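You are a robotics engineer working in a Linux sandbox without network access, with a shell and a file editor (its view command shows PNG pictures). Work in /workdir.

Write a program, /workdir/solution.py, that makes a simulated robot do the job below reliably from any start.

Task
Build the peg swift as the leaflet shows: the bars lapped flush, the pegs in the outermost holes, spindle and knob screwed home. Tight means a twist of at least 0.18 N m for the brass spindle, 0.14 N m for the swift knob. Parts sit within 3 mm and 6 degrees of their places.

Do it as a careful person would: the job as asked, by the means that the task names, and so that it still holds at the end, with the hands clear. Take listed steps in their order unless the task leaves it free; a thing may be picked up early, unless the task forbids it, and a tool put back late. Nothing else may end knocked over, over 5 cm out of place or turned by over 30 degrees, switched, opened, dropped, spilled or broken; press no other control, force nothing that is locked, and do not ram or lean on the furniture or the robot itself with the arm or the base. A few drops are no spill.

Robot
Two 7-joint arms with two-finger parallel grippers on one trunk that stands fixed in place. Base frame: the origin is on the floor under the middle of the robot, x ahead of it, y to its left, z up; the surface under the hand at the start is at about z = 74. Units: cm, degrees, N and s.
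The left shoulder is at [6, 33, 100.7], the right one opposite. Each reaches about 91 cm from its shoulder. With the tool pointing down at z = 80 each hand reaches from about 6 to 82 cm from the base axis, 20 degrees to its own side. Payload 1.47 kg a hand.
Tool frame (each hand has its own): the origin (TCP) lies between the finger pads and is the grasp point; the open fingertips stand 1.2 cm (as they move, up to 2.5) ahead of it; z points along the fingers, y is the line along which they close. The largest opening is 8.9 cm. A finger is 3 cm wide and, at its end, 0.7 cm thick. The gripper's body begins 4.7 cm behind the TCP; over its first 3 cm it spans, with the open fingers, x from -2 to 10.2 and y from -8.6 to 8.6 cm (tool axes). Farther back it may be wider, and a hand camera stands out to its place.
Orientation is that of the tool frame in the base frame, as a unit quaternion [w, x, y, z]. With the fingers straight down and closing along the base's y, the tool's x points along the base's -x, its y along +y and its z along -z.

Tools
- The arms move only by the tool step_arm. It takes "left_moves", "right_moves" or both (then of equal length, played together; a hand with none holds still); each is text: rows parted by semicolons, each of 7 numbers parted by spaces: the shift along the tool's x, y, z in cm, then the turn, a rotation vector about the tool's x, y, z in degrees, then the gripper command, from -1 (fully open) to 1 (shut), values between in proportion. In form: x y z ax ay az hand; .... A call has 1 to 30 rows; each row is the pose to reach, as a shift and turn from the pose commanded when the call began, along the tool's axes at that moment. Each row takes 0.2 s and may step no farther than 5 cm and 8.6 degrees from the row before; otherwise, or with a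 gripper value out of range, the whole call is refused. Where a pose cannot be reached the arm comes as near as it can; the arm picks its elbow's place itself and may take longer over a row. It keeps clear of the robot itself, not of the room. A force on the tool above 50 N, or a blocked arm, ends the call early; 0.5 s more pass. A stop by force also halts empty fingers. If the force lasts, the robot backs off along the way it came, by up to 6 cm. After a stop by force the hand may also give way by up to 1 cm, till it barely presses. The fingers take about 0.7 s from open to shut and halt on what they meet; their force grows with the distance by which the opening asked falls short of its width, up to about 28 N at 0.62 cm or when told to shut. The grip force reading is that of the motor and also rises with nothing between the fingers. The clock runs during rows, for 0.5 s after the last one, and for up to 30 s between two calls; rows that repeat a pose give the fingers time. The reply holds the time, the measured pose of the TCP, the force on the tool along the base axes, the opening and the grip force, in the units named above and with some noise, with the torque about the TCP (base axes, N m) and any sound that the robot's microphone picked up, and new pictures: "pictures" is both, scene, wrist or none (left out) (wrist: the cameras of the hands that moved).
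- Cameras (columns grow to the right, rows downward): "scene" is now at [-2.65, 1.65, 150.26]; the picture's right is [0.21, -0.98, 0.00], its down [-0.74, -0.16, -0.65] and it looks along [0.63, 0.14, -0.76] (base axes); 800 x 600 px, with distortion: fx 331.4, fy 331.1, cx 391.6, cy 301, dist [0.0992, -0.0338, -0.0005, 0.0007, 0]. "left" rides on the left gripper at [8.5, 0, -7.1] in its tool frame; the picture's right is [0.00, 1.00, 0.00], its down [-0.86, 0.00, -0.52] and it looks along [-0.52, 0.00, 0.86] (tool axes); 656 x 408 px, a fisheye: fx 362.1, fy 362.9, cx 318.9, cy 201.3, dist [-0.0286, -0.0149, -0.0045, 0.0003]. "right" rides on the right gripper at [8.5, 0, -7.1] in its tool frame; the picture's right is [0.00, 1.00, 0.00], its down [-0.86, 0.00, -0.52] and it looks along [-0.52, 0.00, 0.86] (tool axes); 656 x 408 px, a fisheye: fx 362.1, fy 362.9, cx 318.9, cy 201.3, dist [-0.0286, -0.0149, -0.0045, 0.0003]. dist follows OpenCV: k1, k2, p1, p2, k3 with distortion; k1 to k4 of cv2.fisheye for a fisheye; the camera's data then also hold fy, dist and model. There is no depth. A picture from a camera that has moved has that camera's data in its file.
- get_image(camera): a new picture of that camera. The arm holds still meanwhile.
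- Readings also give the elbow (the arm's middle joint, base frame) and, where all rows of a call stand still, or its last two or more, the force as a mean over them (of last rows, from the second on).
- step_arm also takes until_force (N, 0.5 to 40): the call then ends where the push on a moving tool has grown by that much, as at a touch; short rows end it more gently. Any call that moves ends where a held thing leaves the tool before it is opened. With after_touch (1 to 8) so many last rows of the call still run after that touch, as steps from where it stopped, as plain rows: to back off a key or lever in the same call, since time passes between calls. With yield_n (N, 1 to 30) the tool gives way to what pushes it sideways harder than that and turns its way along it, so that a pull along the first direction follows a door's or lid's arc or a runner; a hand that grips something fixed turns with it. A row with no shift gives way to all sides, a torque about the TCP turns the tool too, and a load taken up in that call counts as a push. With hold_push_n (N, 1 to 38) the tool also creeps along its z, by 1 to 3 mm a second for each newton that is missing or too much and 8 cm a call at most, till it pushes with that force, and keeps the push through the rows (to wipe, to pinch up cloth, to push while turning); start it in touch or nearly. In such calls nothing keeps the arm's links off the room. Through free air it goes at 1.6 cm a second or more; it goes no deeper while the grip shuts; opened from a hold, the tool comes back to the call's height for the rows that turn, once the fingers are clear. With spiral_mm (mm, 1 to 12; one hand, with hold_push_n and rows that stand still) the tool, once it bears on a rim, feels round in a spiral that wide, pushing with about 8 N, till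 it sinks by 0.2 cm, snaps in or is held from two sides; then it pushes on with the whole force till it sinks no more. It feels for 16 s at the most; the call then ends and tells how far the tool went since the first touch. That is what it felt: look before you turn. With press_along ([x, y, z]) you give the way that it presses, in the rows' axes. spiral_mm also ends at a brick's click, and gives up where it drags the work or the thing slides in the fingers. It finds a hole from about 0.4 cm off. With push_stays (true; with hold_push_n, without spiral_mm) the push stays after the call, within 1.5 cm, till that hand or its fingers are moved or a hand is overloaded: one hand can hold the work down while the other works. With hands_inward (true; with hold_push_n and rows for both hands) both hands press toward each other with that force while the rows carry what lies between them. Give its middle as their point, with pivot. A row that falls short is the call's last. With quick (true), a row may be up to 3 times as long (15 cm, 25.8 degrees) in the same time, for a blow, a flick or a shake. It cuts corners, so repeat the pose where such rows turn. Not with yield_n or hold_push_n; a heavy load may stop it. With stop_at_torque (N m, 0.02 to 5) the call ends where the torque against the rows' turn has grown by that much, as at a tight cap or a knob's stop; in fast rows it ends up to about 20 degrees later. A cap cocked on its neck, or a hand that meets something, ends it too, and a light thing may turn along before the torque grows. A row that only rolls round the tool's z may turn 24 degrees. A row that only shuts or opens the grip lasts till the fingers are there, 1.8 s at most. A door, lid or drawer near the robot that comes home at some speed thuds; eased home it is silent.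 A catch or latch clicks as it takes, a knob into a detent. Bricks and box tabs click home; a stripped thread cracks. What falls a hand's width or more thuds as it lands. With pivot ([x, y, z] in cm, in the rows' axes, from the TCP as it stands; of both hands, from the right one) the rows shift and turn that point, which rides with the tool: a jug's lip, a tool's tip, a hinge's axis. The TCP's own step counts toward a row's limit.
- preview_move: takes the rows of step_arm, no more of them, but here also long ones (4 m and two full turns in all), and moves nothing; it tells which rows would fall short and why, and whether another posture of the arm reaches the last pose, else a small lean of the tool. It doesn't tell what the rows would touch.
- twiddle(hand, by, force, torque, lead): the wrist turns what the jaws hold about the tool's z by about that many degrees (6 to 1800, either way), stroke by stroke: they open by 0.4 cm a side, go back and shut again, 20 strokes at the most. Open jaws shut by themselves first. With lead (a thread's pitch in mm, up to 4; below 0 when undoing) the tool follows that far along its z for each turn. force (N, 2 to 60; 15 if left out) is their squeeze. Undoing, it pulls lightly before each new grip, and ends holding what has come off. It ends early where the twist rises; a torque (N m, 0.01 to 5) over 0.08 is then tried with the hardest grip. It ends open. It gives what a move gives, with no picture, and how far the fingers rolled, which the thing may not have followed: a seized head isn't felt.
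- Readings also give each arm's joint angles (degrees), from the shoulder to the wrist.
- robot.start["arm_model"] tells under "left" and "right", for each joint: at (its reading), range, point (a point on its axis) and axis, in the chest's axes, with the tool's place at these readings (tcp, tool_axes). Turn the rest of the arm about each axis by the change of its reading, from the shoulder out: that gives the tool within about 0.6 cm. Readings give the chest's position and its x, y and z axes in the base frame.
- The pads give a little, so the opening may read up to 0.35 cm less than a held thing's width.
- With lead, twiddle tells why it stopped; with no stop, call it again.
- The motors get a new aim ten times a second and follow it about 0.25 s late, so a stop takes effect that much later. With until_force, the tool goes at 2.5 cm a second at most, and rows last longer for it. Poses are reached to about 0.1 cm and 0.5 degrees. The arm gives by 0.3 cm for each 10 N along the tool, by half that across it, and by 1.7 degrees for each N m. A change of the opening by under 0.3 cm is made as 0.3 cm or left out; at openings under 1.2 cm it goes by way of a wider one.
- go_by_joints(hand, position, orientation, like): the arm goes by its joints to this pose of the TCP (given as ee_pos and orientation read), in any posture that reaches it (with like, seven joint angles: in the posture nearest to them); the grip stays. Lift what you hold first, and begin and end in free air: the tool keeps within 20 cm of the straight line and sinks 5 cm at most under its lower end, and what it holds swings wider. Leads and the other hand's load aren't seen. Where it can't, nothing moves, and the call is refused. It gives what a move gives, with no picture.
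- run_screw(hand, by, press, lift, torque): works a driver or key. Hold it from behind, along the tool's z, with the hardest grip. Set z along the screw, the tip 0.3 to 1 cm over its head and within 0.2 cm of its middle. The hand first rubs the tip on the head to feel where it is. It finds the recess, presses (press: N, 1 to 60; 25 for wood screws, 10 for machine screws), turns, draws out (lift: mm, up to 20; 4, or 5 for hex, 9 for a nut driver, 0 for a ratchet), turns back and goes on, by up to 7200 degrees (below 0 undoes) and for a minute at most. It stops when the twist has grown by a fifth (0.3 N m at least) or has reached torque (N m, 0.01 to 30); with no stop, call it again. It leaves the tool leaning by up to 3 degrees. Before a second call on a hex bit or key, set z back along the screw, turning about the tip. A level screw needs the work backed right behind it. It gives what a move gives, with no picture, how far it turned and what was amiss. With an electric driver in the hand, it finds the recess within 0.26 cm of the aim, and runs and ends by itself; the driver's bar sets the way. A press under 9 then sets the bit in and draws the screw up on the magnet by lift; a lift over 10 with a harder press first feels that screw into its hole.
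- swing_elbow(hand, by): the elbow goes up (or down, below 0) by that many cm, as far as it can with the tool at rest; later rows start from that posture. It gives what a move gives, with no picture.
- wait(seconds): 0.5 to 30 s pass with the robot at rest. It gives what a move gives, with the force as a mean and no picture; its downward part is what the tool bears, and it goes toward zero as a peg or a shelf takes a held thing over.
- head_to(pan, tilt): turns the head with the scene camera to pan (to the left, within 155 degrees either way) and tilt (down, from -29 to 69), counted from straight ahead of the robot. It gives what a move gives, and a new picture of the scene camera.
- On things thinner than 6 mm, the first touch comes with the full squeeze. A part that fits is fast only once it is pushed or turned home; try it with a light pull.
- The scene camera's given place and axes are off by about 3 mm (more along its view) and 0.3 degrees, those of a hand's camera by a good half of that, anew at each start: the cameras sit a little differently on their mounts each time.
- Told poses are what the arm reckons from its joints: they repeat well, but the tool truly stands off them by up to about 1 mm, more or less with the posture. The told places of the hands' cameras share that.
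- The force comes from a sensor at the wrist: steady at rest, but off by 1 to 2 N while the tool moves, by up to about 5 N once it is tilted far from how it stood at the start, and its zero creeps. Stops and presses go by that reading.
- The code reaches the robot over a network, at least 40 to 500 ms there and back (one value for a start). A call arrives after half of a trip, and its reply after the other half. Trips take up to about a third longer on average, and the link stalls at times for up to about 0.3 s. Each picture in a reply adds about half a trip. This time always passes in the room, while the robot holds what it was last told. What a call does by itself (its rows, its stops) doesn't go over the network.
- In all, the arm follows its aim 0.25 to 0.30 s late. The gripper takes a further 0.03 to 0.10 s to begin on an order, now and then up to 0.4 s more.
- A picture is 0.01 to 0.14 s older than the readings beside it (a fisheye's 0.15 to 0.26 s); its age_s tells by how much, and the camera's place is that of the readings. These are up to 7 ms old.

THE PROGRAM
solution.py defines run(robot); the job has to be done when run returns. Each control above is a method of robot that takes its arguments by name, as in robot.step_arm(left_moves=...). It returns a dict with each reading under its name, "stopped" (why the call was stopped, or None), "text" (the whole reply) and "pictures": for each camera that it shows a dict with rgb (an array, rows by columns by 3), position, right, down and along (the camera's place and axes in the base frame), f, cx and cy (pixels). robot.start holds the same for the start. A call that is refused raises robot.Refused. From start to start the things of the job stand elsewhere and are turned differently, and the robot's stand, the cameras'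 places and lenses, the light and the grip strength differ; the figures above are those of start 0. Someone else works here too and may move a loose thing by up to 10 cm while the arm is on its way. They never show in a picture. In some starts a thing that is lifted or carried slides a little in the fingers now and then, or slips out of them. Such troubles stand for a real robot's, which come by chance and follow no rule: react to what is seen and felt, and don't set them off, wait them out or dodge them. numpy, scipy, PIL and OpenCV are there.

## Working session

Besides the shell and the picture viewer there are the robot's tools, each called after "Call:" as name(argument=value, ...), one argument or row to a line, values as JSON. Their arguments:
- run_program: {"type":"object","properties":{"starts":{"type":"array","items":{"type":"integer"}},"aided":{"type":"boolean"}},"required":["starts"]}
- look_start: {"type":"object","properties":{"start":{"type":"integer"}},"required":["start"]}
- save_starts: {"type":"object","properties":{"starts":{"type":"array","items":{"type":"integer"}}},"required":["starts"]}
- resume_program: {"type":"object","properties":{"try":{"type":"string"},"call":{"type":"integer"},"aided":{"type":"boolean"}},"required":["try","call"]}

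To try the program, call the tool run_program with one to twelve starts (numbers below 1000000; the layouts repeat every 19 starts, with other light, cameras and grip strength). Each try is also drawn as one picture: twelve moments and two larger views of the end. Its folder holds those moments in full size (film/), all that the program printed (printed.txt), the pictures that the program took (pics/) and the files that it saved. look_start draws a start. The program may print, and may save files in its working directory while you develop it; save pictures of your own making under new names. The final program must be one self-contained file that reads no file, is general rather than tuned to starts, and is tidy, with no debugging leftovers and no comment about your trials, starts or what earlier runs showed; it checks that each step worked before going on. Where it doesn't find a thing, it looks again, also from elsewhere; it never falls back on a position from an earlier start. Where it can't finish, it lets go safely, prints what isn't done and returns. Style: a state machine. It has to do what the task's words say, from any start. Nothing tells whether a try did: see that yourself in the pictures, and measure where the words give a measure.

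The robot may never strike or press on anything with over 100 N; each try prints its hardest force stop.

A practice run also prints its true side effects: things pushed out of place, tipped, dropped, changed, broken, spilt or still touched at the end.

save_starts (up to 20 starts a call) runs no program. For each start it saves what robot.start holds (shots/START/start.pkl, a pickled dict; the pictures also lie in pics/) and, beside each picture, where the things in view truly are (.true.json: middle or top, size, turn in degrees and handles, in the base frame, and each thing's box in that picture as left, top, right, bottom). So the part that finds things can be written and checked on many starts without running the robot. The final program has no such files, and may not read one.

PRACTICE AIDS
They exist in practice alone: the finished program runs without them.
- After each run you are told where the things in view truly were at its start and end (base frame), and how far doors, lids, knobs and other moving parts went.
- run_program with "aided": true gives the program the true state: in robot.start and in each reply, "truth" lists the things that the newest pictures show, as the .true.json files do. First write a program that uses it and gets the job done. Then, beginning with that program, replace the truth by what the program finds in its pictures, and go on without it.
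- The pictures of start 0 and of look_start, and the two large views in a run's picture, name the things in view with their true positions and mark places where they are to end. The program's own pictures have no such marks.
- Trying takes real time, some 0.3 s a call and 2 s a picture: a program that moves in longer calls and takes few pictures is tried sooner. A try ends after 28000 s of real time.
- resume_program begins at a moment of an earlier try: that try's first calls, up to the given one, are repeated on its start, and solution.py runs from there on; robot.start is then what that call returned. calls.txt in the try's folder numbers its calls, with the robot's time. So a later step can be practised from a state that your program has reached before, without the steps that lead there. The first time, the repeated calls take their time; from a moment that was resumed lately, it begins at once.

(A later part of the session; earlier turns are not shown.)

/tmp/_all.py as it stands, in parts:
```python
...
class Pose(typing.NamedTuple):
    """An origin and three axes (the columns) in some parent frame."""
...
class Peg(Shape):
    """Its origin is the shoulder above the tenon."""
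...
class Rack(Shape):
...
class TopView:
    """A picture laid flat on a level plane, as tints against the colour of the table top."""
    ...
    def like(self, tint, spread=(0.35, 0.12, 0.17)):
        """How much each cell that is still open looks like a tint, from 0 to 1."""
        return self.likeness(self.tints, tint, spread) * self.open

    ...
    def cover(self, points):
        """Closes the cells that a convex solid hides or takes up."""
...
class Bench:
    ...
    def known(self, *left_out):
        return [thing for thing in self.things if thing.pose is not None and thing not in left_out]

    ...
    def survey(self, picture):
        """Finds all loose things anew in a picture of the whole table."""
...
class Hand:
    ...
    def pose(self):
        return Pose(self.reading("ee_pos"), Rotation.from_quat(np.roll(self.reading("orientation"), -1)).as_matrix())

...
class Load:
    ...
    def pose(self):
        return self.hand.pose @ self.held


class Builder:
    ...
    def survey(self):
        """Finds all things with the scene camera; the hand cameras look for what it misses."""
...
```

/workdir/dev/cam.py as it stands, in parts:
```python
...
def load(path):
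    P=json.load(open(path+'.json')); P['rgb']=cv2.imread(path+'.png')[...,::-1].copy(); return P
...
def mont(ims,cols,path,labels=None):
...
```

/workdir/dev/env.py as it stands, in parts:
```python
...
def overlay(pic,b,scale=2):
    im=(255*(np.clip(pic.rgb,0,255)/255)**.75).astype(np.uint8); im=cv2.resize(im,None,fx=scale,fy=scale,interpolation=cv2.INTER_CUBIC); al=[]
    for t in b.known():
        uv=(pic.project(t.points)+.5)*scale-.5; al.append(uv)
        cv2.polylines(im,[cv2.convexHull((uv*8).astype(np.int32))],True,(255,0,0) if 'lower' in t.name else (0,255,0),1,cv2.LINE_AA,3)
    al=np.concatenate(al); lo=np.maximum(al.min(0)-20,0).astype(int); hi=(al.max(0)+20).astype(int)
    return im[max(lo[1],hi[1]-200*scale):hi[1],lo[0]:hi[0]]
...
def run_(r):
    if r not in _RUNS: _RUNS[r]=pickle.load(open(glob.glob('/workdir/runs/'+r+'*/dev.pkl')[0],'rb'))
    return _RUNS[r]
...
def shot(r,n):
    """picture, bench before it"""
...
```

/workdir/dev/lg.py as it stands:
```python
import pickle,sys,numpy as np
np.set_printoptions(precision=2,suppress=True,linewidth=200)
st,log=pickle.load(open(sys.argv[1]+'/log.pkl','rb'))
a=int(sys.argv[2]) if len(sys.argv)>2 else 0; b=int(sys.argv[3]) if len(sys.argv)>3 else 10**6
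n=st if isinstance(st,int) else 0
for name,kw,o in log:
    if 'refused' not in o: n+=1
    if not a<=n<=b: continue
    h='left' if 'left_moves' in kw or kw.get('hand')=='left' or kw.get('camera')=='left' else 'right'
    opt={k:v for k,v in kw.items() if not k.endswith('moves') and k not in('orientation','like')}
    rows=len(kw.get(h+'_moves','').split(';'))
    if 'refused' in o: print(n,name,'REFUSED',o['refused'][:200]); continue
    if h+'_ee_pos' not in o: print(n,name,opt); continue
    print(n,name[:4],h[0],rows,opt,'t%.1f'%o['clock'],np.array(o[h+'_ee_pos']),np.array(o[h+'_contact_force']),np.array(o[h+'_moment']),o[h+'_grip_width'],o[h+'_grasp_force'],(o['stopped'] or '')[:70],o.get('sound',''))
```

View /tmp/a.png

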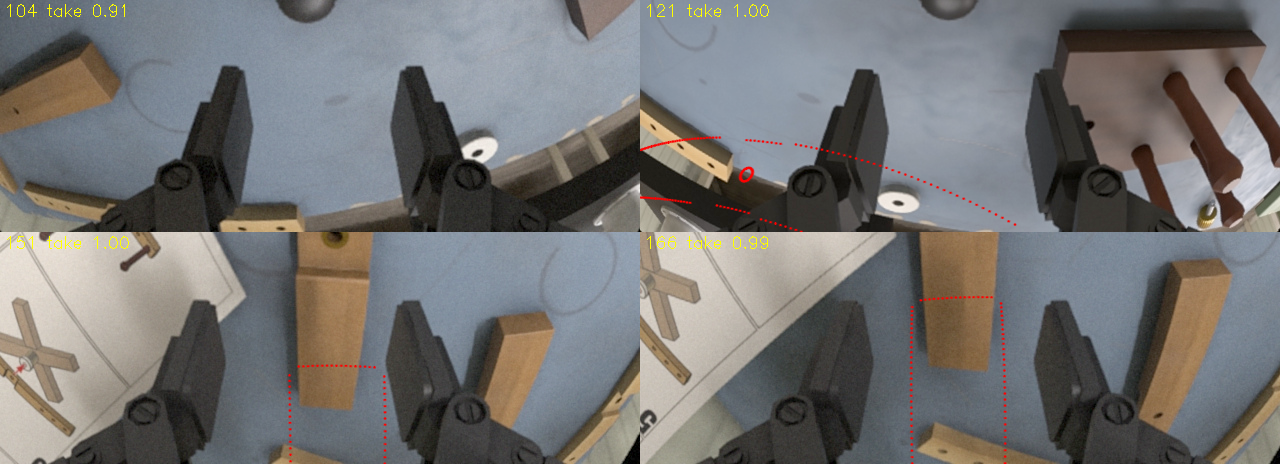

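```bash
cd /workdir && for s in 2 5 6; do echo "=== $s"; awk '/== TIGHTEN_SPINDLE/,/== WASHER/' runs/029_start$s/printed.txt | cut -c1-130; awk '/== KNOB/,/== PEGS/' runs/029_start$s/printed.txt | grep -v "feel\|locate/take" | cut -c1-130 | head -70; done | awk 'NR<=150'
```

```text
=== 2
== TIGHTEN_SPINDLE at call 181
   [182] survey t 372 cpu 38 missing []
   [189] fit locate_bars/locate_feet share 0.85 [-0.03  0.    0.01 -0.01] -> [56.56  2.06 73.97] -180.1
   [189] fit locate_bars/locate_feet share 0.85 [-0.03  0.    0.01 -0.01] -> [56.56  2.06 73.97] -180.1
   [192] roll 135 M 0.02 j7 22 z 5.50
   [193] roll 135 M 0.02 j7 -102 z 5.42
   [194] roll 54 M 0.02 j7 -151 z 5.40
   [198] fit locate_bars/locate_feet share 0.94 [-0.01 -0.03  0.03 -0.09] -> [56.55  2.03 74.  ] -180.2
   [198] fit locate_bars/locate_feet share 0.94 [-0.01 -0.03  0.03 -0.09] -> [56.55  2.03 74.  ] -180.2
   [201] roll 135 M 0.01 j7 7 z 5.61
   [202] roll 135 M 0.01 j7 -116 z 5.55
   [203] roll 39 M 0.01 j7 -152 z 5.54
   [207] fit locate_bars/locate_feet share 0.95 [ 0.02  0.02 -0.01  0.03] -> [56.58  2.06 73.99] -180.2
   [207] fit locate_bars/locate_feet share 0.95 [ 0.02  0.02 -0.01  0.03] -> [56.58  2.06 73.99] -180.2
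   [211] roll 135 M 0.00 j7 8 z 5.59
   [212] roll 135 M 0.01 j7 -116 z 5.52
   [213] roll 39 M 0.01 j7 -152 z 5.51
   [217] fit locate_bars/locate_feet share 0.94 [-0.01 -0.04  0.    0.  ] -> [56.57  2.02 74.  ] -180.1
   [217] fit locate_bars/locate_feet share 0.94 [-0.01 -0.04  0.    0.  ] -> [56.57  2.02 74.  ] -180.1
   [220] roll 135 M 0.01 j7 7 z 5.53
   [221] roll 135 M 0.02 j7 -117 z 5.49
   [222] roll 38 M -0.02 j7 -152 z 5.47
   [226] fit locate_bars/locate_feet share 0.95 [ 0.02 -0.01  0.01  0.01] -> [56.59  2.01 74.  ] -180.1
   [226] fit locate_bars/locate_feet share 0.95 [ 0.02 -0.01  0.01  0.01] -> [56.59  2.01 74.  ] -180.1
   [231] roll 135 M 0.03 j7 7 z 5.54
   [232] roll 135 M -0.14 j7 -37 z 5.53
   [233] roll 2 M 0.19 j7 -39 z 5.53
   [234] roll 2 M 0.16 j7 -41 z 5.51
   [235] roll 2 M 0.14 j7 -44 z 5.50
   [236] roll 2 M 0.10 j7 -46 z 5.49
   [237] roll 2 M 0.11 j7 -48 z 5.48
   [238] roll 2 M 0.25 j7 -50 z 5.47
   [239] roll 2 M 0.26 j7 -53 z 5.47
   [240] roll 2 M 0.22 j7 -55 z 5.46
   [241] roll 2 M 0.26 j7 -57 z 5.46
   [242] roll 2 M 0.30 j7 -59 z 5.46
   [243] roll 2 M 0.18 j7 -62 z 5.47
   [244] roll 2 M 0.22 j7 -64 z 5.47
   [245] roll 2 M 0.38 j7 -66 z 5.46
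   [248] fit locate_bars/locate_feet share 0.26 [ 0.15  0.37 -0.   -8.13] -> [56.74  2.38 74.  ] -188.3
   [248] fit locate_bars/locate_feet share 0.92 [ 0.74  0.93 -0.01 -6.71] -> [56.73  2.04 73.99] -190.9
   [248] fit is_seated/f share 0.90 [ 0.03 -0.   -0.01 -0.  ] -> [56.76  2.03 77.65] 49.2
   [248] is_seated spindle True rise -0.01
Done: screwing the spindle home.
== WASHER at call 251
== KNOB at call 373
   [374] survey t 789 cpu 54 missing []
   [389] take knob right at [ 64.05 -44.01  74.03] yaw -200 open 3.15 held [-0.03  0.    2.72] goal [56.43  2.06 82.93]
   [392] fit in_hand/check_load share 0.97 [-0.02 -0.03  0.07 -0.01  0.04  0.  ] -> [52.45 -1.22 85.19] 60.3
   [392] fit locate_bars/locate_swift share 0.84 [ 0.01 -0.03 -0.04  0.07] -> [56.45  2.03 80.19] -199.9
   [392] fit locate_bars/locate_swift share 0.84 [ 0.01 -0.03 -0.04  0.07] -> [56.45  2.03 80.19] -199.9
   [400] roll 153 M 0.05 j7 144 z 11.47
   [406] fit locate_bars/locate_swift share 0.96 [ 0.05  0.14 -0.04 -0.31] -> [56.5   2.17 80.19] -200.2
   [406] fit locate_bars/locate_swift share 0.96 [ 0.05  0.14 -0.04 -0.31] -> [56.5   2.17 80.19] -200.2
   [406] fit is_seated/f share 0.95 [ 0.05  0.03 -0.   -0.  ] -> [56.55  2.2  82.63] -100.0
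   [406] is_seated knob True rise -0.30
Done: starting the knob on its thread.
== TIGHTEN_KNOB at call 409
   [410] survey t 861 cpu 56 missing []
   [417] fit locate_bars/locate_swift share 0.77 [-0.01  0.03 -0.01 -0.05] -> [56.48  2.2  80.21] -200.3
   [417] fit locate_bars/locate_swift share 0.77 [-0.01  0.03 -0.01 -0.05] -> [56.48  2.2  80.21] -200.3
   [421] roll 135 M -0.01 j7 19 z 11.21
   [422] roll 135 M -0.01 j7 -106 z 11.14
   [423] roll 49 M -0.01 j7 -151 z 11.12
   [427] fit locate_bars/locate_swift share 0.81 [ 0.02 -0.02 -0.03 -0.02] -> [56.5   2.18 80.2 ] -200.3
   [427] fit locate_bars/locate_swift share 0.81 [-0.28 -0.02 -0.03 -0.02] -> [56.5   2.18 80.2 ] -200.3
   [430] roll 135 M -0.01 j7 9 z 11.25
   [431] roll 135 M -0.01 j7 -116 z 11.18
   [432] roll 39 M 0.00 j7 -152 z 11.17
   [436] fit locate_bars/locate_swift share 0.81 [-0.01  0.02 -0.02 -0.04] -> [56.49  2.21 80.2 ] -200.3
   [436] fit locate_bars/locate_swift share 0.81 [-0.01  0.02 -0.02 -0.04] -> [56.49  2.21 80.2 ] -200.3
   [439] roll 135 M -0.01 j7 9 z 11.31
   [440] roll 135 M 0.00 j7 -116 z 11.27
   [441] roll 39 M 0.00 j7 -152 z 11.24
   [445] fit locate_bars/locate_swift share 0.81 [-0.   -0.   -0.02 -0.04] -> [56.48  2.2  80.21] -200.4
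   [445] fit locate_bars/locate_swift share 0.81 [-0.3  -0.   -0.02 -0.04] -> [56.48  2.2  80.21] -200.4
   [448] roll 135 M -0.01 j7 8 z 11.24
   [449] roll 135 M -0.01 j7 -116 z 11.20
   [450] roll 39 M 0.00 j7 -152 z 11.19
   [454] fit locate_bars/locate_swift share 0.81 [-0.   -0.01 -0.02 -0.06] -> [56.48  2.19 80.21] -200.4
   [454] fit locate_bars/locate_swift share 0.81 [-0.3  -0.01 -0.02 -0.06] -> [56.48  2.19 80.21] -200.4
   [457] roll 135 M -0.01 j7 8 z 11.28
   [458] roll 135 M -0.01 j7 -116 z 11.22
   [459] roll 39 M 0.00 j7 -152 z 11.20
   [463] fit locate_bars/locate_swift share 0.82 [ 0.01  0.01 -0.01 -0.07] -> [56.49  2.2  80.22] -200.5
   [463] fit locate_bars/locate_swift share 0.82 [-0.29  0.01 -0.01 -0.07] -> [56.49  2.2  80.22] -200.5
   [467] roll 135 M -0.02 j7 8 z 11.24
   [468] roll 135 M -0.04 j7 -35 z 11.19
   [469] roll 2 M 0.06 j7 -37 z 11.19
   [470] roll 2 M 0.07 j7 -39 z 11.19
   [471] roll 2 M 0.08 j7 -42 z 11.19
   [472] roll 2 M 0.09 j7 -44 z 11.19
   [473] roll 2 M 0.10 j7 -46 z 11.19
   [474] roll 2 M 0.12 j7 -48 z 11.19
   [475] roll 2 M 0.13 j7 -51 z 11.19
   [476] roll 2 M 0.13 j7 -53 z 11.17
   [477] roll 2 M 0.15 j7 -55 z 11.17
   [478] roll 2 M 0.21 j7 -58 z 11.17
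   [479] roll 2 M 0.25 j7 -60 z 11.17
   [480] roll 2 M 0.29 j7 -62 z 11.16
   [483] fit locate_bars/locate_swift share 0.07 [-0.23 -0.12  0.   -0.84] -> [56.26  2.08 80.23] -201.3
   [483] fit locate_bars/locate_swift share 0.96 [ 0.05 -0.04 -0.01 -0.67] -> [56.54  2.16 80.21] -209.2
   [483] fit is_seated/f share 0.89 [ 0.01 -0.02  0.12 -0.  ] -> [56.55  2.14 82.12] -100.0
   [483] is_seated knob True rise -0.18
Done: screwing the knob home.
== PEGS at call 486
=== 5
== TIGHTEN_SPINDLE at call 154
   [155] survey t 292 cpu 32 missing []
   [162] fit locate_bars/locate_feet share 0.96 [-0.01 -0.08  0.01 -0.07] -> [59.45 -5.46 73.97] 15.4
   [162] fit locate_bars/locate_feet share 0.94 [-0.01  0.22  0.01 -0.07] -> [59.45 -5.46 73.97] 15.4
   [166] roll 135 M 0.03 j7 -21 z 5.52
   [167] roll 135 M 0.03 j7 103 z 5.47
   [168] roll 52 M 0.03 j7 151 z 5.50
   [172] fit locate_bars/locate_feet share 0.94 [-0.01  0.01  0.01 -0.06] -> [59.44 -5.45 73.97] 15.4
   [172] fit locate_bars/locate_feet share 0.94 [-0.01  0.01  0.01 -0.06] -> [59.44 -5.45 73.97] 15.4
   [175] roll 135 M 0.03 j7 -6 z 5.55
   [176] roll 135 M 0.04 j7 118 z 5.50
   [177] roll 37 M 0.03 j7 152 z 5.49
   [181] fit locate_bars/locate_feet share 0.93 [-0.    0.03  0.01  0.  ] -> [59.44 -5.42 73.98] 15.4
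   [181] fit locate_bars/locate_feet share 0.93 [-0.    0.03  0.01  0.  ] -> [59.44 -5.42 73.98] 15.4
   [184] roll 135 M 0.03 j7 -6 z 5.55
   [185] roll 135 M 0.03 j7 118 z 5.51
   [186] roll 38 M 0.03 j7 152 z 5.50
   [190] fit locate_bars/locate_feet share 0.92 [ 0.01  0.   -0.01 -0.04] -> [59.45 -5.42 73.98] 15.3
   [190] fit locate_bars/locate_feet share 0.92 [ 0.01  0.   -0.01 -0.04] -> [59.45 -5.42 73.98] 15.3
   [193] roll 135 M 0.03 j7 -6 z 5.54
   [194] roll 135 M 0.03 j7 117 z 5.47
   [195] roll 38 M 0.03 j7 152 z 5.46
   [199] fit locate_bars/locate_feet share 0.91 [-0.   -0.01 -0.01 -0.02] -> [59.44 -5.43 73.97] 15.3
   [199] fit locate_bars/locate_feet share 0.91 [-0.   -0.01 -0.01 -0.02] -> [59.44 -5.43 73.97] 15.3
   [202] roll 135 M 0.05 j7 -6 z 5.56
   [203] roll 135 M -0.01 j7 45 z 5.54
   [204] roll 2 M 0.18 j7 47 z 5.54
   [205] roll 2 M 0.15 j7 49 z 5.54
   [206] roll 2 M 0.27 j7 51 z 5.54
   [207] roll 2 M 0.28 j7 54 z 5.53
   [208] roll 2 M 0.28 j7 56 z 5.51
   [209] roll 2 M 0.36 j7 58 z 5.52
   [210] roll 2 M 0.36 j7 60 z 5.51
   [213] fit locate_bars/locate_feet share 0.26 [ 0.01  0.43  0.   -4.83] -> [59.46 -5.   73.97] 10.5
   [213] fit locate_bars/locate_feet share 0.96 [ 0.17  0.43  0.   -2.58] -> [59.62 -5.3  73.97] 8.7
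   [213] fit is_seated/f share 0.93 [ 0.01  0.01 -0.01  0.  ] -> [59.63 -5.3  77.62] -66.7
   [213] is_seated spindle True rise -0.01
Done: screwing the spindle home.
== WASHER at call 216
== KNOB at call 348
   [349] survey t 686 cpu 48 missing []
   [364] take knob right at [ 49.4  -28.13  73.98] yaw 80 open 3.16 held [-0.02  0.    2.81] goal [60.01 -5.24 82.88]
```

```bash
cd /workdir && python dev/lg.py runs/029_start2 230 247 | cut -c1-200; python - <<'E'
import pickle
n0,log=pickle.load(open('/workdir/runs/029_start2/log.pkl','rb'))
print(log[241][1]); print(log[241][2]['text'])
E
for r in 028_start0 028_start3 028_start8 028_start11 028_start14 029_start2 029_start4 029_start5 029_start6 029_start7; do echo $r; awk '/== TIGHTEN_SPINDLE/,/== WASHER/' runs/$r/printed.txt | grep "roll 2 " | awk '{printf "%s ",$5}'; echo; awk '/== TIGHTEN_KNOB/,/== PEGS/' runs/$r/printed.txt | grep "roll 2 " | awk '{printf "%s ",$5}'; echo; done
```

```text
230 step l 1 {} t507.6 [56.56  2.06 79.61] [-0.9  1.   2. ] [ 0.04  0.12 -0.05] 3.0 28.1  
231 step l 30 {'hold_push_n': 5, 'stop_at_torque': 0.1} t515.2 [56.63  1.99 79.57] [-1.4  1.5  6. ] [-0.14  0.12  0.03] 3.0 27.9  
232 step l 30 {'hold_push_n': 5, 'stop_at_torque': 0.1} t518.7 [56.61  1.97 79.56] [0.  0.  1.4] [ 0.03  0.04 -0.14] 3.0 28.3 stopped in row 12 (left hand): the torque grew by the amount asked; th 
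233 step l 4 {'hold_push_n': 5} t520.3 [56.63  1.97 79.56] [-2.4  1.5  6.2] [0.05 0.12 0.19] 3.0 28.2  
234 step l 4 {'hold_push_n': 5} t521.9 [56.61  1.92 79.54] [-1.7  1.2  4.7] [0.06 0.07 0.16] 3.0 28.1  
235 step l 4 {'hold_push_n': 5} t523.5 [56.61  1.9  79.53] [-1.6  0.3  5.6] [0.   0.08 0.14] 2.96 28.2  
236 step l 4 {'hold_push_n': 5} t525.1 [56.6   1.89 79.52] [-1.7  0.1  5.9] [0.01 0.09 0.1 ] 2.96 28.1  
237 step l 4 {'hold_push_n': 5} t526.7 [56.6   1.89 79.51] [-1.  -0.3  4.4] [-0.02  0.06  0.11] 2.92 28.1  
238 step l 4 {'hold_push_n': 5} t528.4 [56.6  1.9 79.5] [-0.8 -0.2  4.1] [0.05 0.07 0.25] 2.88 27.8  
239 step l 4 {'hold_push_n': 5} t530.0 [56.62  1.89 79.5 ] [-1.4  0.6  6. ] [-0.01  0.1   0.26] 2.88 27.7  
240 step l 4 {'hold_push_n': 5} t531.5 [56.66  1.92 79.49] [ 0.2 -0.4  5.2] [0.02 0.07 0.22] 2.92 28.1  
241 step l 4 {'hold_push_n': 5} t533.2 [56.76  1.94 79.49] [-0.1 -0.8  4.9] [-0.03  0.04  0.26] 2.92 28.2  
242 step l 4 {'hold_push_n': 5} t534.8 [56.75  1.98 79.49] [ 0.6 -0.5  5. ] [0.02 0.16 0.3 ] 2.92 28.0  
243 step l 4 {'hold_push_n': 5} t536.4 [56.67  1.94 79.5 ] [ 0.8 -1.   3.9] [0.01 0.15 0.18] 2.92 28.2  
244 step l 4 {'hold_push_n': 5} t538.0 [56.62  1.92 79.5 ] [ 0.5 -0.7  4.1] [0.1  0.05 0.22] 2.92 28.0  
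245 step l 4 {'hold_push_n': 5} t539.6 [56.69  1.94 79.49] [-0.2  0.1  4.9] [0.   0.09 0.38] 2.92 27.8  
246 step l 1 {} t541.2 [56.68  1.94 79.48] [ 0.2 -0.2  0.7] [ 0.01  0.04 -0.01] 4.56 0.1  
247 step l 2 {} t542.4 [56.66  1.97 83.3 ] [0.  0.1 0.5] [-0.02  0.02 -0.01] 4.56 0.0  
{'left_moves': '0.0000 0.0000 0.0000 -0.0000 -0.0000 2.5000 1.0000;0.0000 0.0000 0.0000 -0.0000 -0.0000 2.5000 1.0000;0.0000 0.0000 0.0000 -0.0000 -0.0000 2.5000 1.0000;0.0000 0.0000 0.0000 -0.0000 -0.0000 2.5000 1.0000', 'hold_push_n': 5}
clock: 534.8
left_ee_pos: [56.75, 1.98, 79.49]
left_orientation: [0.001, -0.577, 0.817, -0.001]
left_contact_force: [0.6, -0.5, 5.0]
left_mean force: [0.22, -0.51, 5.09]
left_moment: [0.02, 0.16, 0.3]
left_grip_width: 2.92
left_grasp_force: 28.0
left_joint angles: [1.2, 42.2, 37.1, 95.5, -30.8, 52.6, -59.2]
left_elbow: [28.71, 29.28, 119.59]
right_ee_pos: [26.5, -55.02, 99.76]
right_orientation: [-0.001, 0.903, 0.43, -0.001]
right_contact_force: [0.3, 0.4, 0.1]
right_mean force: [0.33, 0.43, 0.2]
right_moment: [-0.05, 0.04, 0.0]
right_grip_width: 4.12
right_grasp_force: 0.0
right_joint angles: [-46.4, -34.8, -0.5, 142.9, -0.4, 72.0, -97.6]
right_elbow: [-2.6, -23.99, 127.79]
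left joints allow a turn about the tool's z of: [130.0, -280.0]
chest position: [-0.01, -0.02, 100.69]
chest axes: [[1.0, 0.0, 0.0001], [0.0, 1.0, 0.0], [-0.0001, 0.0, 1.0]]
head pan, tilt: [8.0, 47.9]
028_start0


028_start3


028_start8


028_start11


028_start14


029_start2
0.19 0.16 0.14 0.10 0.11 0.25 0.26 0.22 0.26 0.30 0.18 0.22 0.38 
0.06 0.07 0.08 0.09 0.10 0.12 0.13 0.13 0.15 0.21 0.25 0.29 
029_start4
0.15 0.14 0.14 0.26 0.27 0.41 0.34 
0.10 0.09 0.11 0.15 0.13 0.15 0.16 0.17 0.18 0.27 0.36 
029_start5
0.18 0.15 0.27 0.28 0.28 0.36 0.36 
0.12 0.15 0.14 0.18 0.17 0.19 0.19 0.19 0.21 0.26 0.34 0.42 
029_start6
0.28 0.27 0.22 0.28 
0.07 0.09 0.10 0.11 0.13 0.15 0.15 0.14 0.16 0.20 0.25 0.36 
029_start7
0.15 0.23 0.23 0.31 0.35 
0.10 0.12 0.12 0.15 0.17 0.18 0.15 0.17 0.17 0.16 0.12 0.12 0.08 0.05 0.04 0.23 0.29 0.36 
```

```bash
cd /workdir && grep -n "roll 2 \|== " runs/029_start6/printed.txt | sed -n 1,40p | cut -c1-80; cat > /tmp/brk.py <<'E'
import numpy as np
def run(robot):
    r=robot.start
    h=min(('left','right'),key=lambda n:r[n+'_ee_pos'][2])
    def go(rows,**k): return robot.step_arm(**{h+'_moves':rows},**k)
    z=np.mean([robot.wait(seconds=.5)[h+'_moment'][2] for _ in range(3)])
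    o=go('0 0 0 0 0 0 1'); print('zero',z,o[h+'_grip_width'],o[h+'_moment'])
    for i in range(22):
        o=go(';'.join(['0 0 0 0 0 -2 1']*4),hold_push_n=8); m=o[h+'_moment'][2]-z
        o2=robot.wait(seconds=.5)
        print(i,'%.2f %.2f'%(m,o2[h+'_moment'][2]-z),o[h+'_joint angles'][6],o[h+'_grip_width'],o[h+'_ee_pos'][2])
E
cp /tmp/brk.py solution.py
```

```text
1:== CALIBRATE at call 2
11:== LOWER_FOOT at call 40
18:== LOWER_FOOT at call 70
25:== LOWER_FOOT at call 88
32:== LOWER_FOOT at call 114
39:== LOWER_FOOT at call 145
46:== LOWER_FOOT at call 168
58:== UPPER_FOOT at call 196
74:== SPINDLE at call 228
88:== TIGHTEN_SPINDLE at call 254
114:   [307] roll 2 M 0.28 j7 -44 z 5.55
115:   [308] roll 2 M 0.27 j7 -47 z 5.55
116:   [309] roll 2 M 0.22 j7 -49 z 5.54
117:   [310] roll 2 M 0.28 j7 -51 z 5.53
123:== WASHER at call 316
137:== LOWER_ARM at call 345
151:== UPPER_ARM at call 372
165:== KNOB at call 399
181:== TIGHTEN_KNOB at call 433
212:   [491] roll 2 M 0.07 j7 -36 z 11.17
213:   [492] roll 2 M 0.09 j7 -38 z 11.17
214:   [493] roll 2 M 0.10 j7 -40 z 11.17
215:   [494] roll 2 M 0.11 j7 -42 z 11.17
216:   [495] roll 2 M 0.13 j7 -45 z 11.17
217:   [496] roll 2 M 0.15 j7 -47 z 11.17
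218:   [497] roll 2 M 0.15 j7 -50 z 11.17
219:   [498] roll 2 M 0.14 j7 -52 z 11.17
220:   [499] roll 2 M 0.16 j7 -54 z 11.16
221:   [500] roll 2 M 0.20 j7 -56 z 11.16
222:   [501] roll 2 M 0.25 j7 -58 z 11.16
223:   [502] roll 2 M 0.36 j7 -61 z 11.16
229:== PEGS at call 508
263:== PEGS at call 581
298:== PEGS at call 653
332:== PEGS at call 724
363:== ALIGN at call 785
372:== ALIGN at call 811
```

Call:
resume_program(
  try="runs/029_start6",
  call=311,
)

```text
start 6: the program ran to its end; ended at 673 s after 48 calls; force stops 0; side effects: sw spindle is still touched; picture: runs/030_start6/film.png
truly, at the start (base frame, cm): 
truly, at the end (base frame, cm): 
zero -0.01 2.93 [0.08, 0.11, -0.01]
0 -0.06 -0.04 -51.0 2.93 79.35
1 -0.18 -0.18 -49.4 2.87 79.35
2 -0.25 -0.29 -47.7 2.93 79.34
3 -0.29 -0.20 -45.7 2.93 79.33
4 -0.16 -0.11 -43.7 2.93 79.33
5 -0.09 -0.14 -42.1 2.93 79.33
6 -0.02 -0.04 -39.7 2.93 79.32
7 -0.06 -0.05 -38.0 2.93 79.32
8 -0.05 -0.04 -36.3 2.93 79.32
9 -0.02 0.01 -34.2 2.93 79.32
10 -0.06 -0.07 -32.7 2.93 79.3
11 -0.02 -0.02 -30.8 2.93 79.3
12 -0.07 0.03 -28.9 2.93 79.3
13 -0.05 -0.03 -27.1 2.93 79.3
14 -0.06 0.00 -25.3 2.93 79.3
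15 -0.07 -0.06 -23.5 2.93 79.29
16 -0.04 -0.03 -21.6 2.93 79.29
17 -0.05 -0.05 -20.0 2.93 79.29
18 -0.04 -0.04 -18.3 2.93 79.29
19 -0.06 -0.02 -16.1 2.93 79.29
20 -0.04 -0.04 -14.5 2.93 79.28
21 -0.05 -0.05 -12.7 2.93 79.28
```

Call:
resume_program(
  try="runs/029_start2",
  call=481,
)

```text
start 2: the program ran to its end; ended at 1117 s after 48 calls; force stops 0; side effects: sw knob is still touched; picture: runs/031_start2/film.png
truly, at the start (base frame, cm): 
truly, at the end (base frame, cm): lower swift foot middle [56.7, 2.0, 75.1], turned -10.0 degrees; swift cross foot middle [56.6, 2.0, 75.1], turned -100.0 degrees; nylon spacer middle [56.7, 2.0, 79.7], turned 125.0 degrees; swift arm middle [56.7, 2.0, 81.1], turned 155.0 degrees; swift arm middle [56.7, 2.0, 81.1], turned -115.0 degrees; swift peg middle [59.9, -24.7, 80.0], turned -89.0 degrees; swift peg middle [66.9, -24.6, 80.0], turned -89.0 degrees; swift peg middle [60.0, -30.7, 80.0], turned -89.0 degrees; swift peg middle [67.0, -30.6, 80.0], turned -89.0 degrees; brass spindle middle [56.7, 2.0, 78.8], turned -134.0 degrees; swift knob middle [56.7, 2.0, 83.2], turned 151.0 degrees; peg block middle [63.4, -25.1, 75.2], turned -89.0 degrees; leaflet middle [96.4, 7.2, 87.3], turned -96.0 degrees
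zero -0.04 3.04 [-0.08, 0.02, -0.04]
0 -0.20 -0.14 -60.9 3.04 85.18
1 -0.18 -0.14 -59.2 3.04 85.18
2 -0.19 -0.13 -57.0 3.04 85.18
3 -0.19 -0.12 -55.3 3.04 85.18
4 -0.18 -0.13 -53.6 3.04 85.18
5 -0.18 -0.17 -51.9 3.04 85.18
6 -0.16 -0.12 -49.9 3.04 85.18
7 -0.15 -0.10 -48.0 3.04 85.18
8 -0.14 -0.09 -46.1 3.04 85.18
9 -0.13 -0.09 -44.3 3.04 85.18
10 -0.11 -0.08 -42.4 3.04 85.18
11 -0.10 -0.08 -40.4 3.04 85.18
12 -0.09 -0.06 -38.8 3.04 85.17
13 -0.07 -0.06 -36.8 3.04 85.18
14 -0.06 -0.05 -35.1 3.04 85.18
15 -0.05 -0.04 -33.1 3.04 85.18
16 -0.04 -0.03 -31.4 3.04 85.18
17 -0.04 -0.03 -29.6 3.04 85.18
18 -0.04 -0.03 -27.5 3.04 85.18
19 -0.04 -0.03 -26.0 3.04 85.18
20 -0.03 -0.03 -23.9 3.04 85.18
21 -0.03 -0.02 -22.3 3.04 85.18
```

```bash
cd /workdir && python - <<'E'
import pickle,glob,numpy as np
np.set_printoptions(precision=2,suppress=True)
for r in sorted(glob.glob('runs/02[89]_start*')):
    try: D=pickle.load(open(r+'/dev.pkl','rb'))
    except Exception as e: print(r,'no'); continue
    for f in D['fits']:
        if 'in_hand' in f['who'] and (np.abs(f['v'][:3]).max()>.2 or np.abs(f['v'][3:]).max()>2.5 or f['share']<.7):
            p=[q for q in D['pics'] if q['n']==f['n']][0]
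            print(r,f['n'],p['tag'],p['state']['load'][0],f['v'],round(f['share'],2))
        if 'locate/take' in f['who'] and f['share']<.7: print(r,f['n'],'locate',round(f['share'],2))
E
grep -H "While\|SOUND\|STOP" runs/02[89]*/printed.txt | cut -c1-200
```

```text
runs/028_start0 59 LOWER_FOOT 3 [-0.11  0.02  0.04  0.04  1.13 -0.  ] 0.68
runs/028_start0 175 UPPER_FOOT 1 [-0.    0.05  0.01  0.02 -0.01  0.26] 0.66
runs/028_start0 201 SPINDLE 2 [-0.04 -0.04  0.14  0.03  1.69  0.51] 0.6
runs/028_start0 209 SPINDLE 2 [-0.26 -0.07  0.1   0.06  1.28  1.13] 0.37
runs/028_start11 164 locate 0.66
runs/028_start11 207 SPINDLE 2 [-0.12 -0.02  0.08 -0.01  0.65 -0.25] 0.62
runs/028_start11 520 KNOB 6 [ 0.12  0.01 -0.24 -0.01 -0.57 -0.  ] 0.97
runs/028_start11 744 PEGS 10 [ 0.24 -0.02  0.05 -0.01  0.07 -0.  ] 0.83
runs/028_start11 809 locate 0.08
runs/028_start11 839 locate 0.08
runs/028_start14 no
runs/028_start3 no
runs/028_start8 161 SPINDLE 2 [ 0.01 -0.03 -0.05  0.    0.04 -1.63] 0.67
runs/028_start8 188 SPINDLE 2 [-0.16  0.    0.15  0.    0.55  0.07] 0.59
runs/028_start8 503 KNOB 6 [ 0.17 -0.01 -0.25 -0.03 -0.62 -0.  ] 1.0
runs/029_start2 142 UPPER_FOOT 1 [ 0.01  0.03 -0.01 -0.01 -0.68  0.03] 0.62
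runs/029_start4 45 locate 0.47
runs/029_start4 54 LOWER_FOOT 5 [-0.01 -0.01  0.27  0.02 -0.29  0.01] 0.92
runs/029_start4 85 LOWER_FOOT 6 [-0.03  0.    0.14  0.    0.34  0.  ] 0.55
runs/029_start4 113 LOWER_FOOT 1 [-0.24  0.    0.15  0.21  0.05  0.09] 0.86
runs/029_start4 215 SPINDLE 2 [ 0.08  0.01  0.05 -0.01  3.26 -0.32] 0.46
runs/029_start4 234 SPINDLE 2 [-0.21  0.02  0.26  0.02  0.09  0.38] 0.76
runs/029_start4 434 KNOB 6 [-0.14  0.06  0.07 -0.01  0.08 -0.05] 0.69
runs/029_start4 714 locate 0.28
runs/029_start4 817 locate 0.26
runs/029_start5 110 UPPER_FOOT 1 [ 0.04  0.03 -0.02  0.06 -0.34 -0.2 ] 0.66
runs/029_start6 214 UPPER_FOOT 1 [ 0.12  0.03  0.14  0.08 -3.    0.08] 0.77
runs/029_start6 388 UPPER_ARM 5 [ 0.15  0.04  0.18  0.02 -3.75  0.23] 0.77
runs/029_start7 100 locate 0.47
runs/028_start0/printed.txt:While standing the spindle in the feet: the spindle does not show on the swift.
runs/028_start0/printed.txt:While standing the spindle in the feet: the spindle is in the way.
runs/028_start0/printed.txt:While standing the spindle in the feet: the spindle is in the way.
runs/028_start11/printed.txt:While setting the pegs in the outermost holes: the peg 4 does not show on the swift.
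runs/028_start11/printed.txt:While setting the pegs in the outermost holes: the peg 2 is not where it was.
runs/028_start11/printed.txt:While setting the pegs in the outermost holes: the peg 3 is not where it was.
runs/028_start14/printed.txt:While standing the spindle in the feet: there is no way to take the spindle.
runs/028_start14/printed.txt:While standing the spindle in the feet: there is no way to take the spindle.
runs/028_start14/printed.txt:While screwing the spindle home: the spindle does not show on the swift.
runs/028_start14/printed.txt:While setting the pegs in the outermost holes: the peg 4 does not show on the swift.
runs/028_start14/printed.txt:While setting the pegs in the outermost holes: the peg 4 is not where it was.
runs/028_start14/printed.txt:While setting the pegs in the outermost holes: the peg 3 is not where it was.
runs/028_start3/printed.txt:While lapping the upper arm over it: the upper arm does not go into its place.
runs/028_start3/printed.txt:While setting the pegs in the outermost holes: the peg 4 does not show on the swift.
runs/028_start3/printed.txt:While setting the pegs in the outermost holes: the peg 3 is not where it was.
runs/028_start3/printed.txt:While setting the pegs in the outermost holes: the peg 1 is not where it was.
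runs/028_start8/printed.txt:   [433] STOP stopped in row 1 (left hand): the force on the tool passed its limit at 50 N (the readings are from after the stop); the commanded pose is now the mea
runs/028_start8/printed.txt:While starting the knob on its thread: the knob stands -0.5 cm off its height.
runs/028_start8/printed.txt:While starting the knob on its thread: the knob is in the way.
runs/028_start8/printed.txt:While starting the knob on its thread: the knob is in the way.
runs/029_start1/printed.txt:While laying down the lower foot: the fingers missed the knob.
runs/029_start1/printed.txt:While laying down the lower foot: the fingers missed the lower foot.
runs/029_start1/printed.txt:While laying down the lower foot: the fingers missed the lower foot.
runs/029_start4/printed.txt:   [352] STOP stopped in row 1 (left hand): the held thing left the tool; the commanded pose is now the measured one
runs/029_start4/printed.txt:While putting on the lower arm: the left hand did not get through: stopped in row 1 (left hand): the held thing left the tool; the commanded pose is now the measured one.
runs/029_start4/printed.txt:While setting the pegs in the outermost holes: the peg 3 is not where it was.
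runs/029_start4/printed.txt:While setting the pegs in the outermost holes: the peg 4 is not where it was.
runs/029_start6/printed.txt:   [84] STOP stopped in row 11 (left hand): the held thing left the tool; the commanded pose is now the measured one
runs/029_start6/printed.txt:While laying down the lower foot: the left hand did not get through: stopped in row 11 (left hand): the held thing left the tool; the commanded pose is now the measured one
```

```bash
cd /workdir && python dev/lg.py runs/029_start4 349 354 | cut -c1-170; python dev/lg.py runs/029_start6 81 86 | cut -c1-170; grep -A9 "LOWER_FOOT at call 70" runs/029_start6/printed.txt | cut -c1-160; grep -B8 -A8 "peg 3 is not" runs/029_start4/printed.txt | cut -c1-160; python dev/ov.py r029_start4 714 817 215 85 r029_start6 214 388 c=3 z=1
```

```text
349 step l 2 {} t698.1 [53.53 34.18 76.77] [-0.4  0.4  0.2] [-0.05 -0.07  0.01] 5.51 0.0  
350 step l 1 {} t699.1 [53.52 34.18 76.78] [-0.7  0.   0.4] [ 0.22 -0.07  0.1 ] 3.6 27.6  
351 step l 5 {} t700.7 [53.65 34.21 79.41] [-0.2 -0.2  0.1] [ 0.03 -0.04  0.  ] 3.6 0.1  
352 step l 17 {} t701.3 [53.56 34.22 79.94] [-0.2  0.   0.2] [ 0.01 -0.03  0.  ] 0.0 22.1 stopped in row 1 (left hand): the held thing left the tool; the comman 
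353 step l 1 {} t702.3 [53.55 34.22 79.91] [-0.4 -0.2  0.2] [ 0.04 -0.07  0.  ] 1.19 0.1  
354 step l 1 {} t703.1 [53.54 34.23 82.39] [-0.5  0.   0. ] [ 0.01 -0.08  0.  ] 1.19 0.1  
81 step l 2 {} t158.5 [52.3  14.23 76.69] [-0.1 -0.1  0.1] [ 0.02 -0.02  0.01] 5.6 0.1  
82 step l 1 {} t160.2 [52.29 14.23 76.68] [ 0.  -0.1  0.2] [0.01 0.02 0.  ] 3.6 27.8  
83 step l 5 {} t161.8 [52.3  14.21 79.21] [-0.2  0.  -1.6] [ 0.   -0.02  0.  ] 3.6 27.3  
84 step l 11 {} t164.5 [52.11 38.06 81.17] [0.  0.2 0.4] [-0.03 -0.01  0.01] 0.0 22.2 stopped in row 11 (left hand): the held thing left the tool; the comma 
85 step l 1 {} t165.5 [52.11 38.04 81.16] [-0.1  0.   0.1] [ 0.   -0.03  0.01] 1.19 0.0  
86 step l 1 {} t166.2 [52.1  38.06 83.72] [ 0.1 -0.1 -0.1] [0.02 0.03 0.  ] 1.19 0.0  
== LOWER_FOOT at call 70
   [71] survey t 140 cpu 22 missing []
   [75] fit locate/take share 1.00 [-0.07  0.1   0.02 -0.42] -> [52.32 14.21 74.  ] -269.4
   [80] feel left False tcp [52.31 14.23 76.68]
   [82] take lower arm left at [52.32 14.21 74.  ] yaw -269 open 3.60 held [0.02 0.   2.68] goal [52.   38.   73.98]
   [84] STOP stopped in row 11 (left hand): the held thing left the tool; the commanded pose is now the measured one
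While laying down the lower foot: the left hand did not get through: stopped in row 11 (left hand): the held thing left the tool; the commanded pose is now the 
== LOWER_FOOT at call 88
   [89] survey t 171 cpu 28 missing []
   [93] fit locate/take share 0.99 [ 0.11 -0.    0.02  0.43] -> [61.69 28.36 74.  ] -269.6
== PEGS at call 691
   [692] survey t 1296 cpu 81 missing []
   [695] fit locate_bars/locate_swift share 0.94 [-0.13  0.01 -0.02 -0.2 ] -> [58.73  3.46 80.24] -20.4
   [695] fit locate_bars/locate_swift share 0.94 [-0.13  0.01 -0.02 -0.2 ] -> [58.73  3.46 80.24] -20.4
   [701] fit locate_bars/locate_swift share 0.73 [ 0.12  0.03 -0.02  0.34] -> [58.85  3.5  80.24] -20.1
   [701] fit locate_bars/locate_swift share 0.73 [ 0.12  0.03 -0.02  0.34] -> [58.85  3.5  80.24] -20.1
   [704] feel left False tcp [48.57  7.26 83.03]
   [714] fit locate/take share 0.28 [-0.16  0.2  -0.    3.08] -> [ 55.56 -28.52  76.36] 3.1
While setting the pegs in the outermost holes: the peg 3 is not where it was.
== PEGS at call 721
   [722] survey t 1345 cpu 83 missing []
   [725] fit locate_bars/locate_swift share 0.70 [-0.3   0.03 -0.   -1.43] -> [58.55  3.52 80.25] -111.4
   [725] fit locate_bars/locate_swift share 0.70 [-0.    0.03 -0.    0.57] -> [58.55  3.52 80.25] -111.4
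   [730] fit locate_bars/locate_swift share 0.63 [-0.05 -0.03 -0.   -0.04] -> [58.5   3.49 80.25] -111.5
   [730] fit locate_bars/locate_swift share 0.63 [-0.05 -0.03 -0.   -0.04] -> [58.5   3.49 80.25] -111.5
   [733] feel left False tcp [62.54 13.75 83.05]
   [741] fit locate/take share 0.91 [ 0.14  0.1  -0.   -0.  ] -> [ 53.81 -27.8   76.35] -0.0
```

View /tmp/a.png

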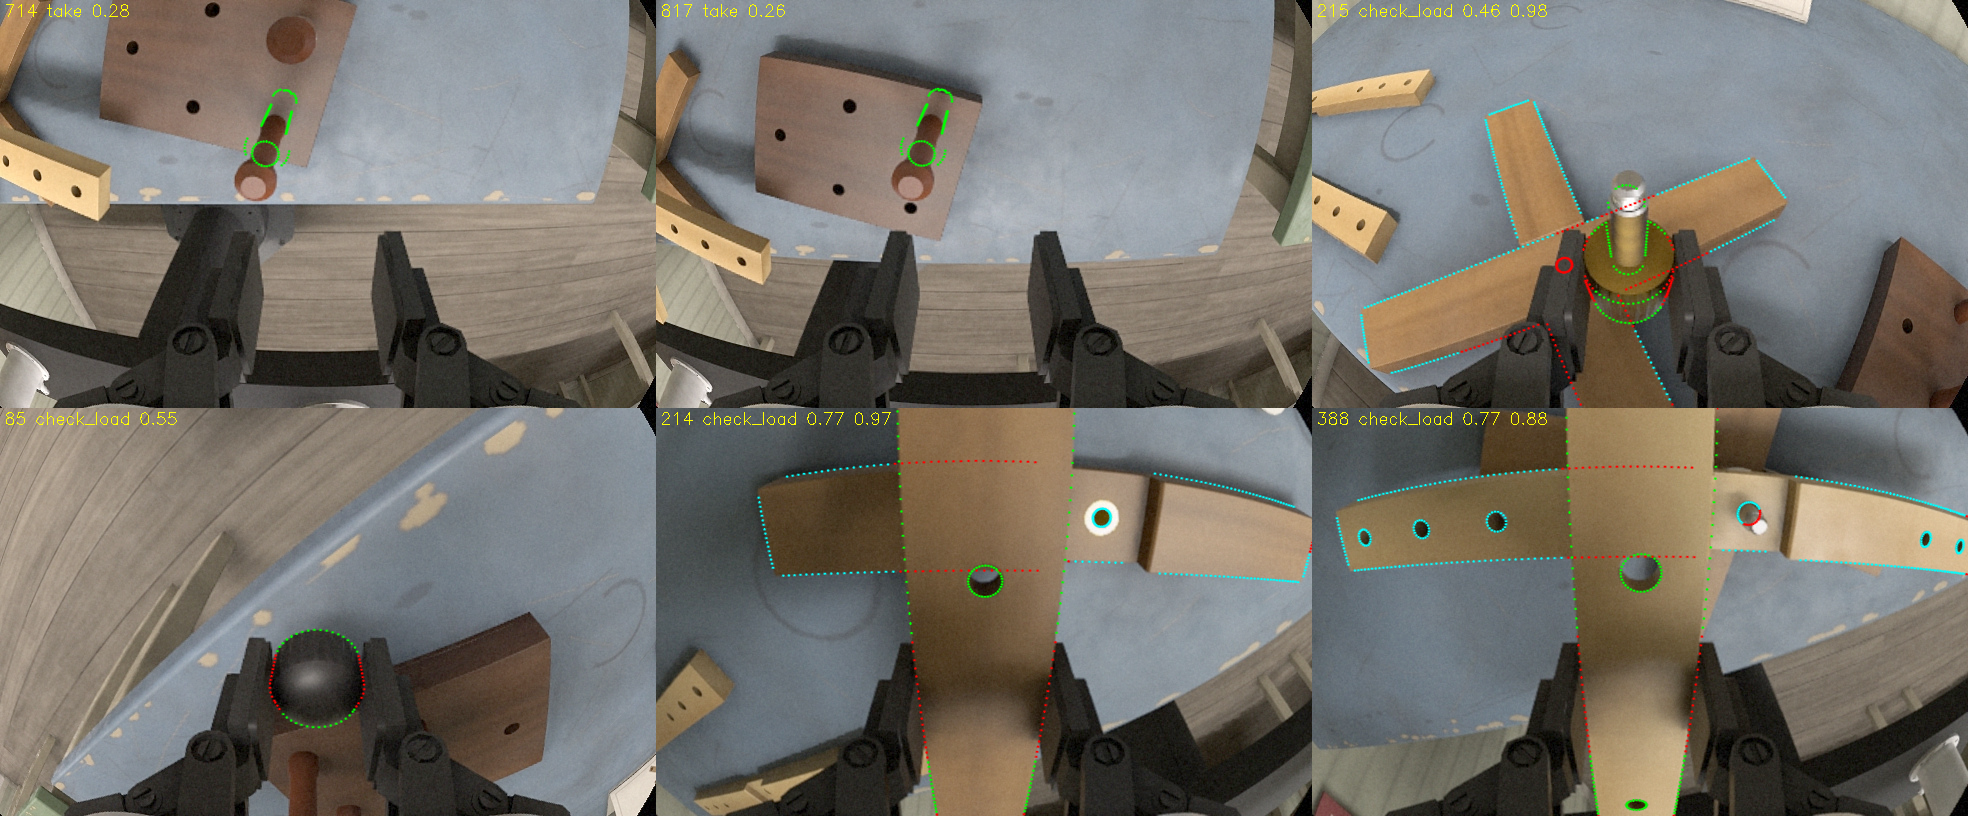

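```bash
cd /workdir && cat > /tmp/t.py <<'E'
exec(open('/workdir/dev/env.py').read())
for r in ['029_start2','029_start4','029_start5','029_start6','029_start7']:
    P=run_(r)['pics']; out=[]
    for a,b in zip(P,P[1:]):
        if a['name']=='scene':
            p=Pose(*b['state']['things'][11][0]); out.append((a['n'],p.at[0],p.at[1],round(p.yaw)))
    print(r,' '.join('%d:%.1f,%.1f,%d'%o for o in out[2:3]+out[-9:]))
ims=[]
for n in (692,722):
    pic,b=shot('029_start4',n)
    for t in b.pegs: t.racked=not t.built
    b.rack_yaw=b.rack.pose.yaw
    v=TopView(pic,b.table_z+1)
    for t in b.known():
        if t.built: v.cover(t.points)
    wood=np.maximum(v.like(Rack.tint,(0.4,0.14,0.14)),0.5*v.like(Peg.tint,(0.3,0.1,0.1)))
    b.survey(pic); ims.append(overlay(pic,b,3)[-330:,-520:]); ims.append(cv2.resize(np.dstack([wood*255,wood*255,255-255*v.open]).astype(np.uint8)[60:200,170:330][::-1,::-1],None,fx=2,fy=2))
mont(ims,4,'/tmp/a.png')
E
python /tmp/t.py
```

```text
029_start2 41:63.5,-26.2,-90 344:63.5,-26.2,-90 374:63.5,-26.2,-90 410:63.5,-26.2,-90 487:63.5,-26.2,-90 558:63.5,-26.2,-90 636:63.5,-26.2,-90 713:63.5,-25.8,-90 778:63.5,-25.8,-90 798:63.5,-25.8,-90
029_start4 41:59.2,-24.0,-106 483:59.2,-24.0,-106 559:59.2,-24.0,-106 628:59.0,-24.8,-106 692:58.5,-26.5,-106 722:59.2,-24.0,-106 791:58.5,-26.5,-106 825:59.2,-24.0,-106 912:59.2,-24.0,-106 939:59.2,-24.0,-106
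029_start5 41:66.0,-39.0,-80 316:66.0,-39.0,-80 349:66.0,-39.0,-80 387:66.0,-39.0,-80 463:66.0,-39.0,-80 539:66.0,-39.0,-80 608:66.0,-39.0,-80 678:66.2,-39.0,-80 748:66.2,-39.0,-80 776:66.0,-39.0,-80
029_start6 41:67.2,-33.0,-116 373:67.2,-33.2,-114 400:67.2,-33.2,-114 434:67.5,-33.0,-114 509:67.2,-33.2,-114 582:67.5,-33.0,-114 654:67.5,-33.0,-114 725:67.2,-33.0,-116 786:67.5,-33.0,-116 812:67.2,-33.2,-114
029_start7 41:52.8,-24.2,-82 339:52.8,-24.2,-82 371:52.8,-24.2,-82 407:52.8,-24.2,-82 490:52.8,-24.2,-82 559:52.8,-24.5,-82 642:52.8,-24.2,-82 709:52.8,-24.2,-82 774:52.8,-24.2,-82 802:52.8,-24.2,-82
```

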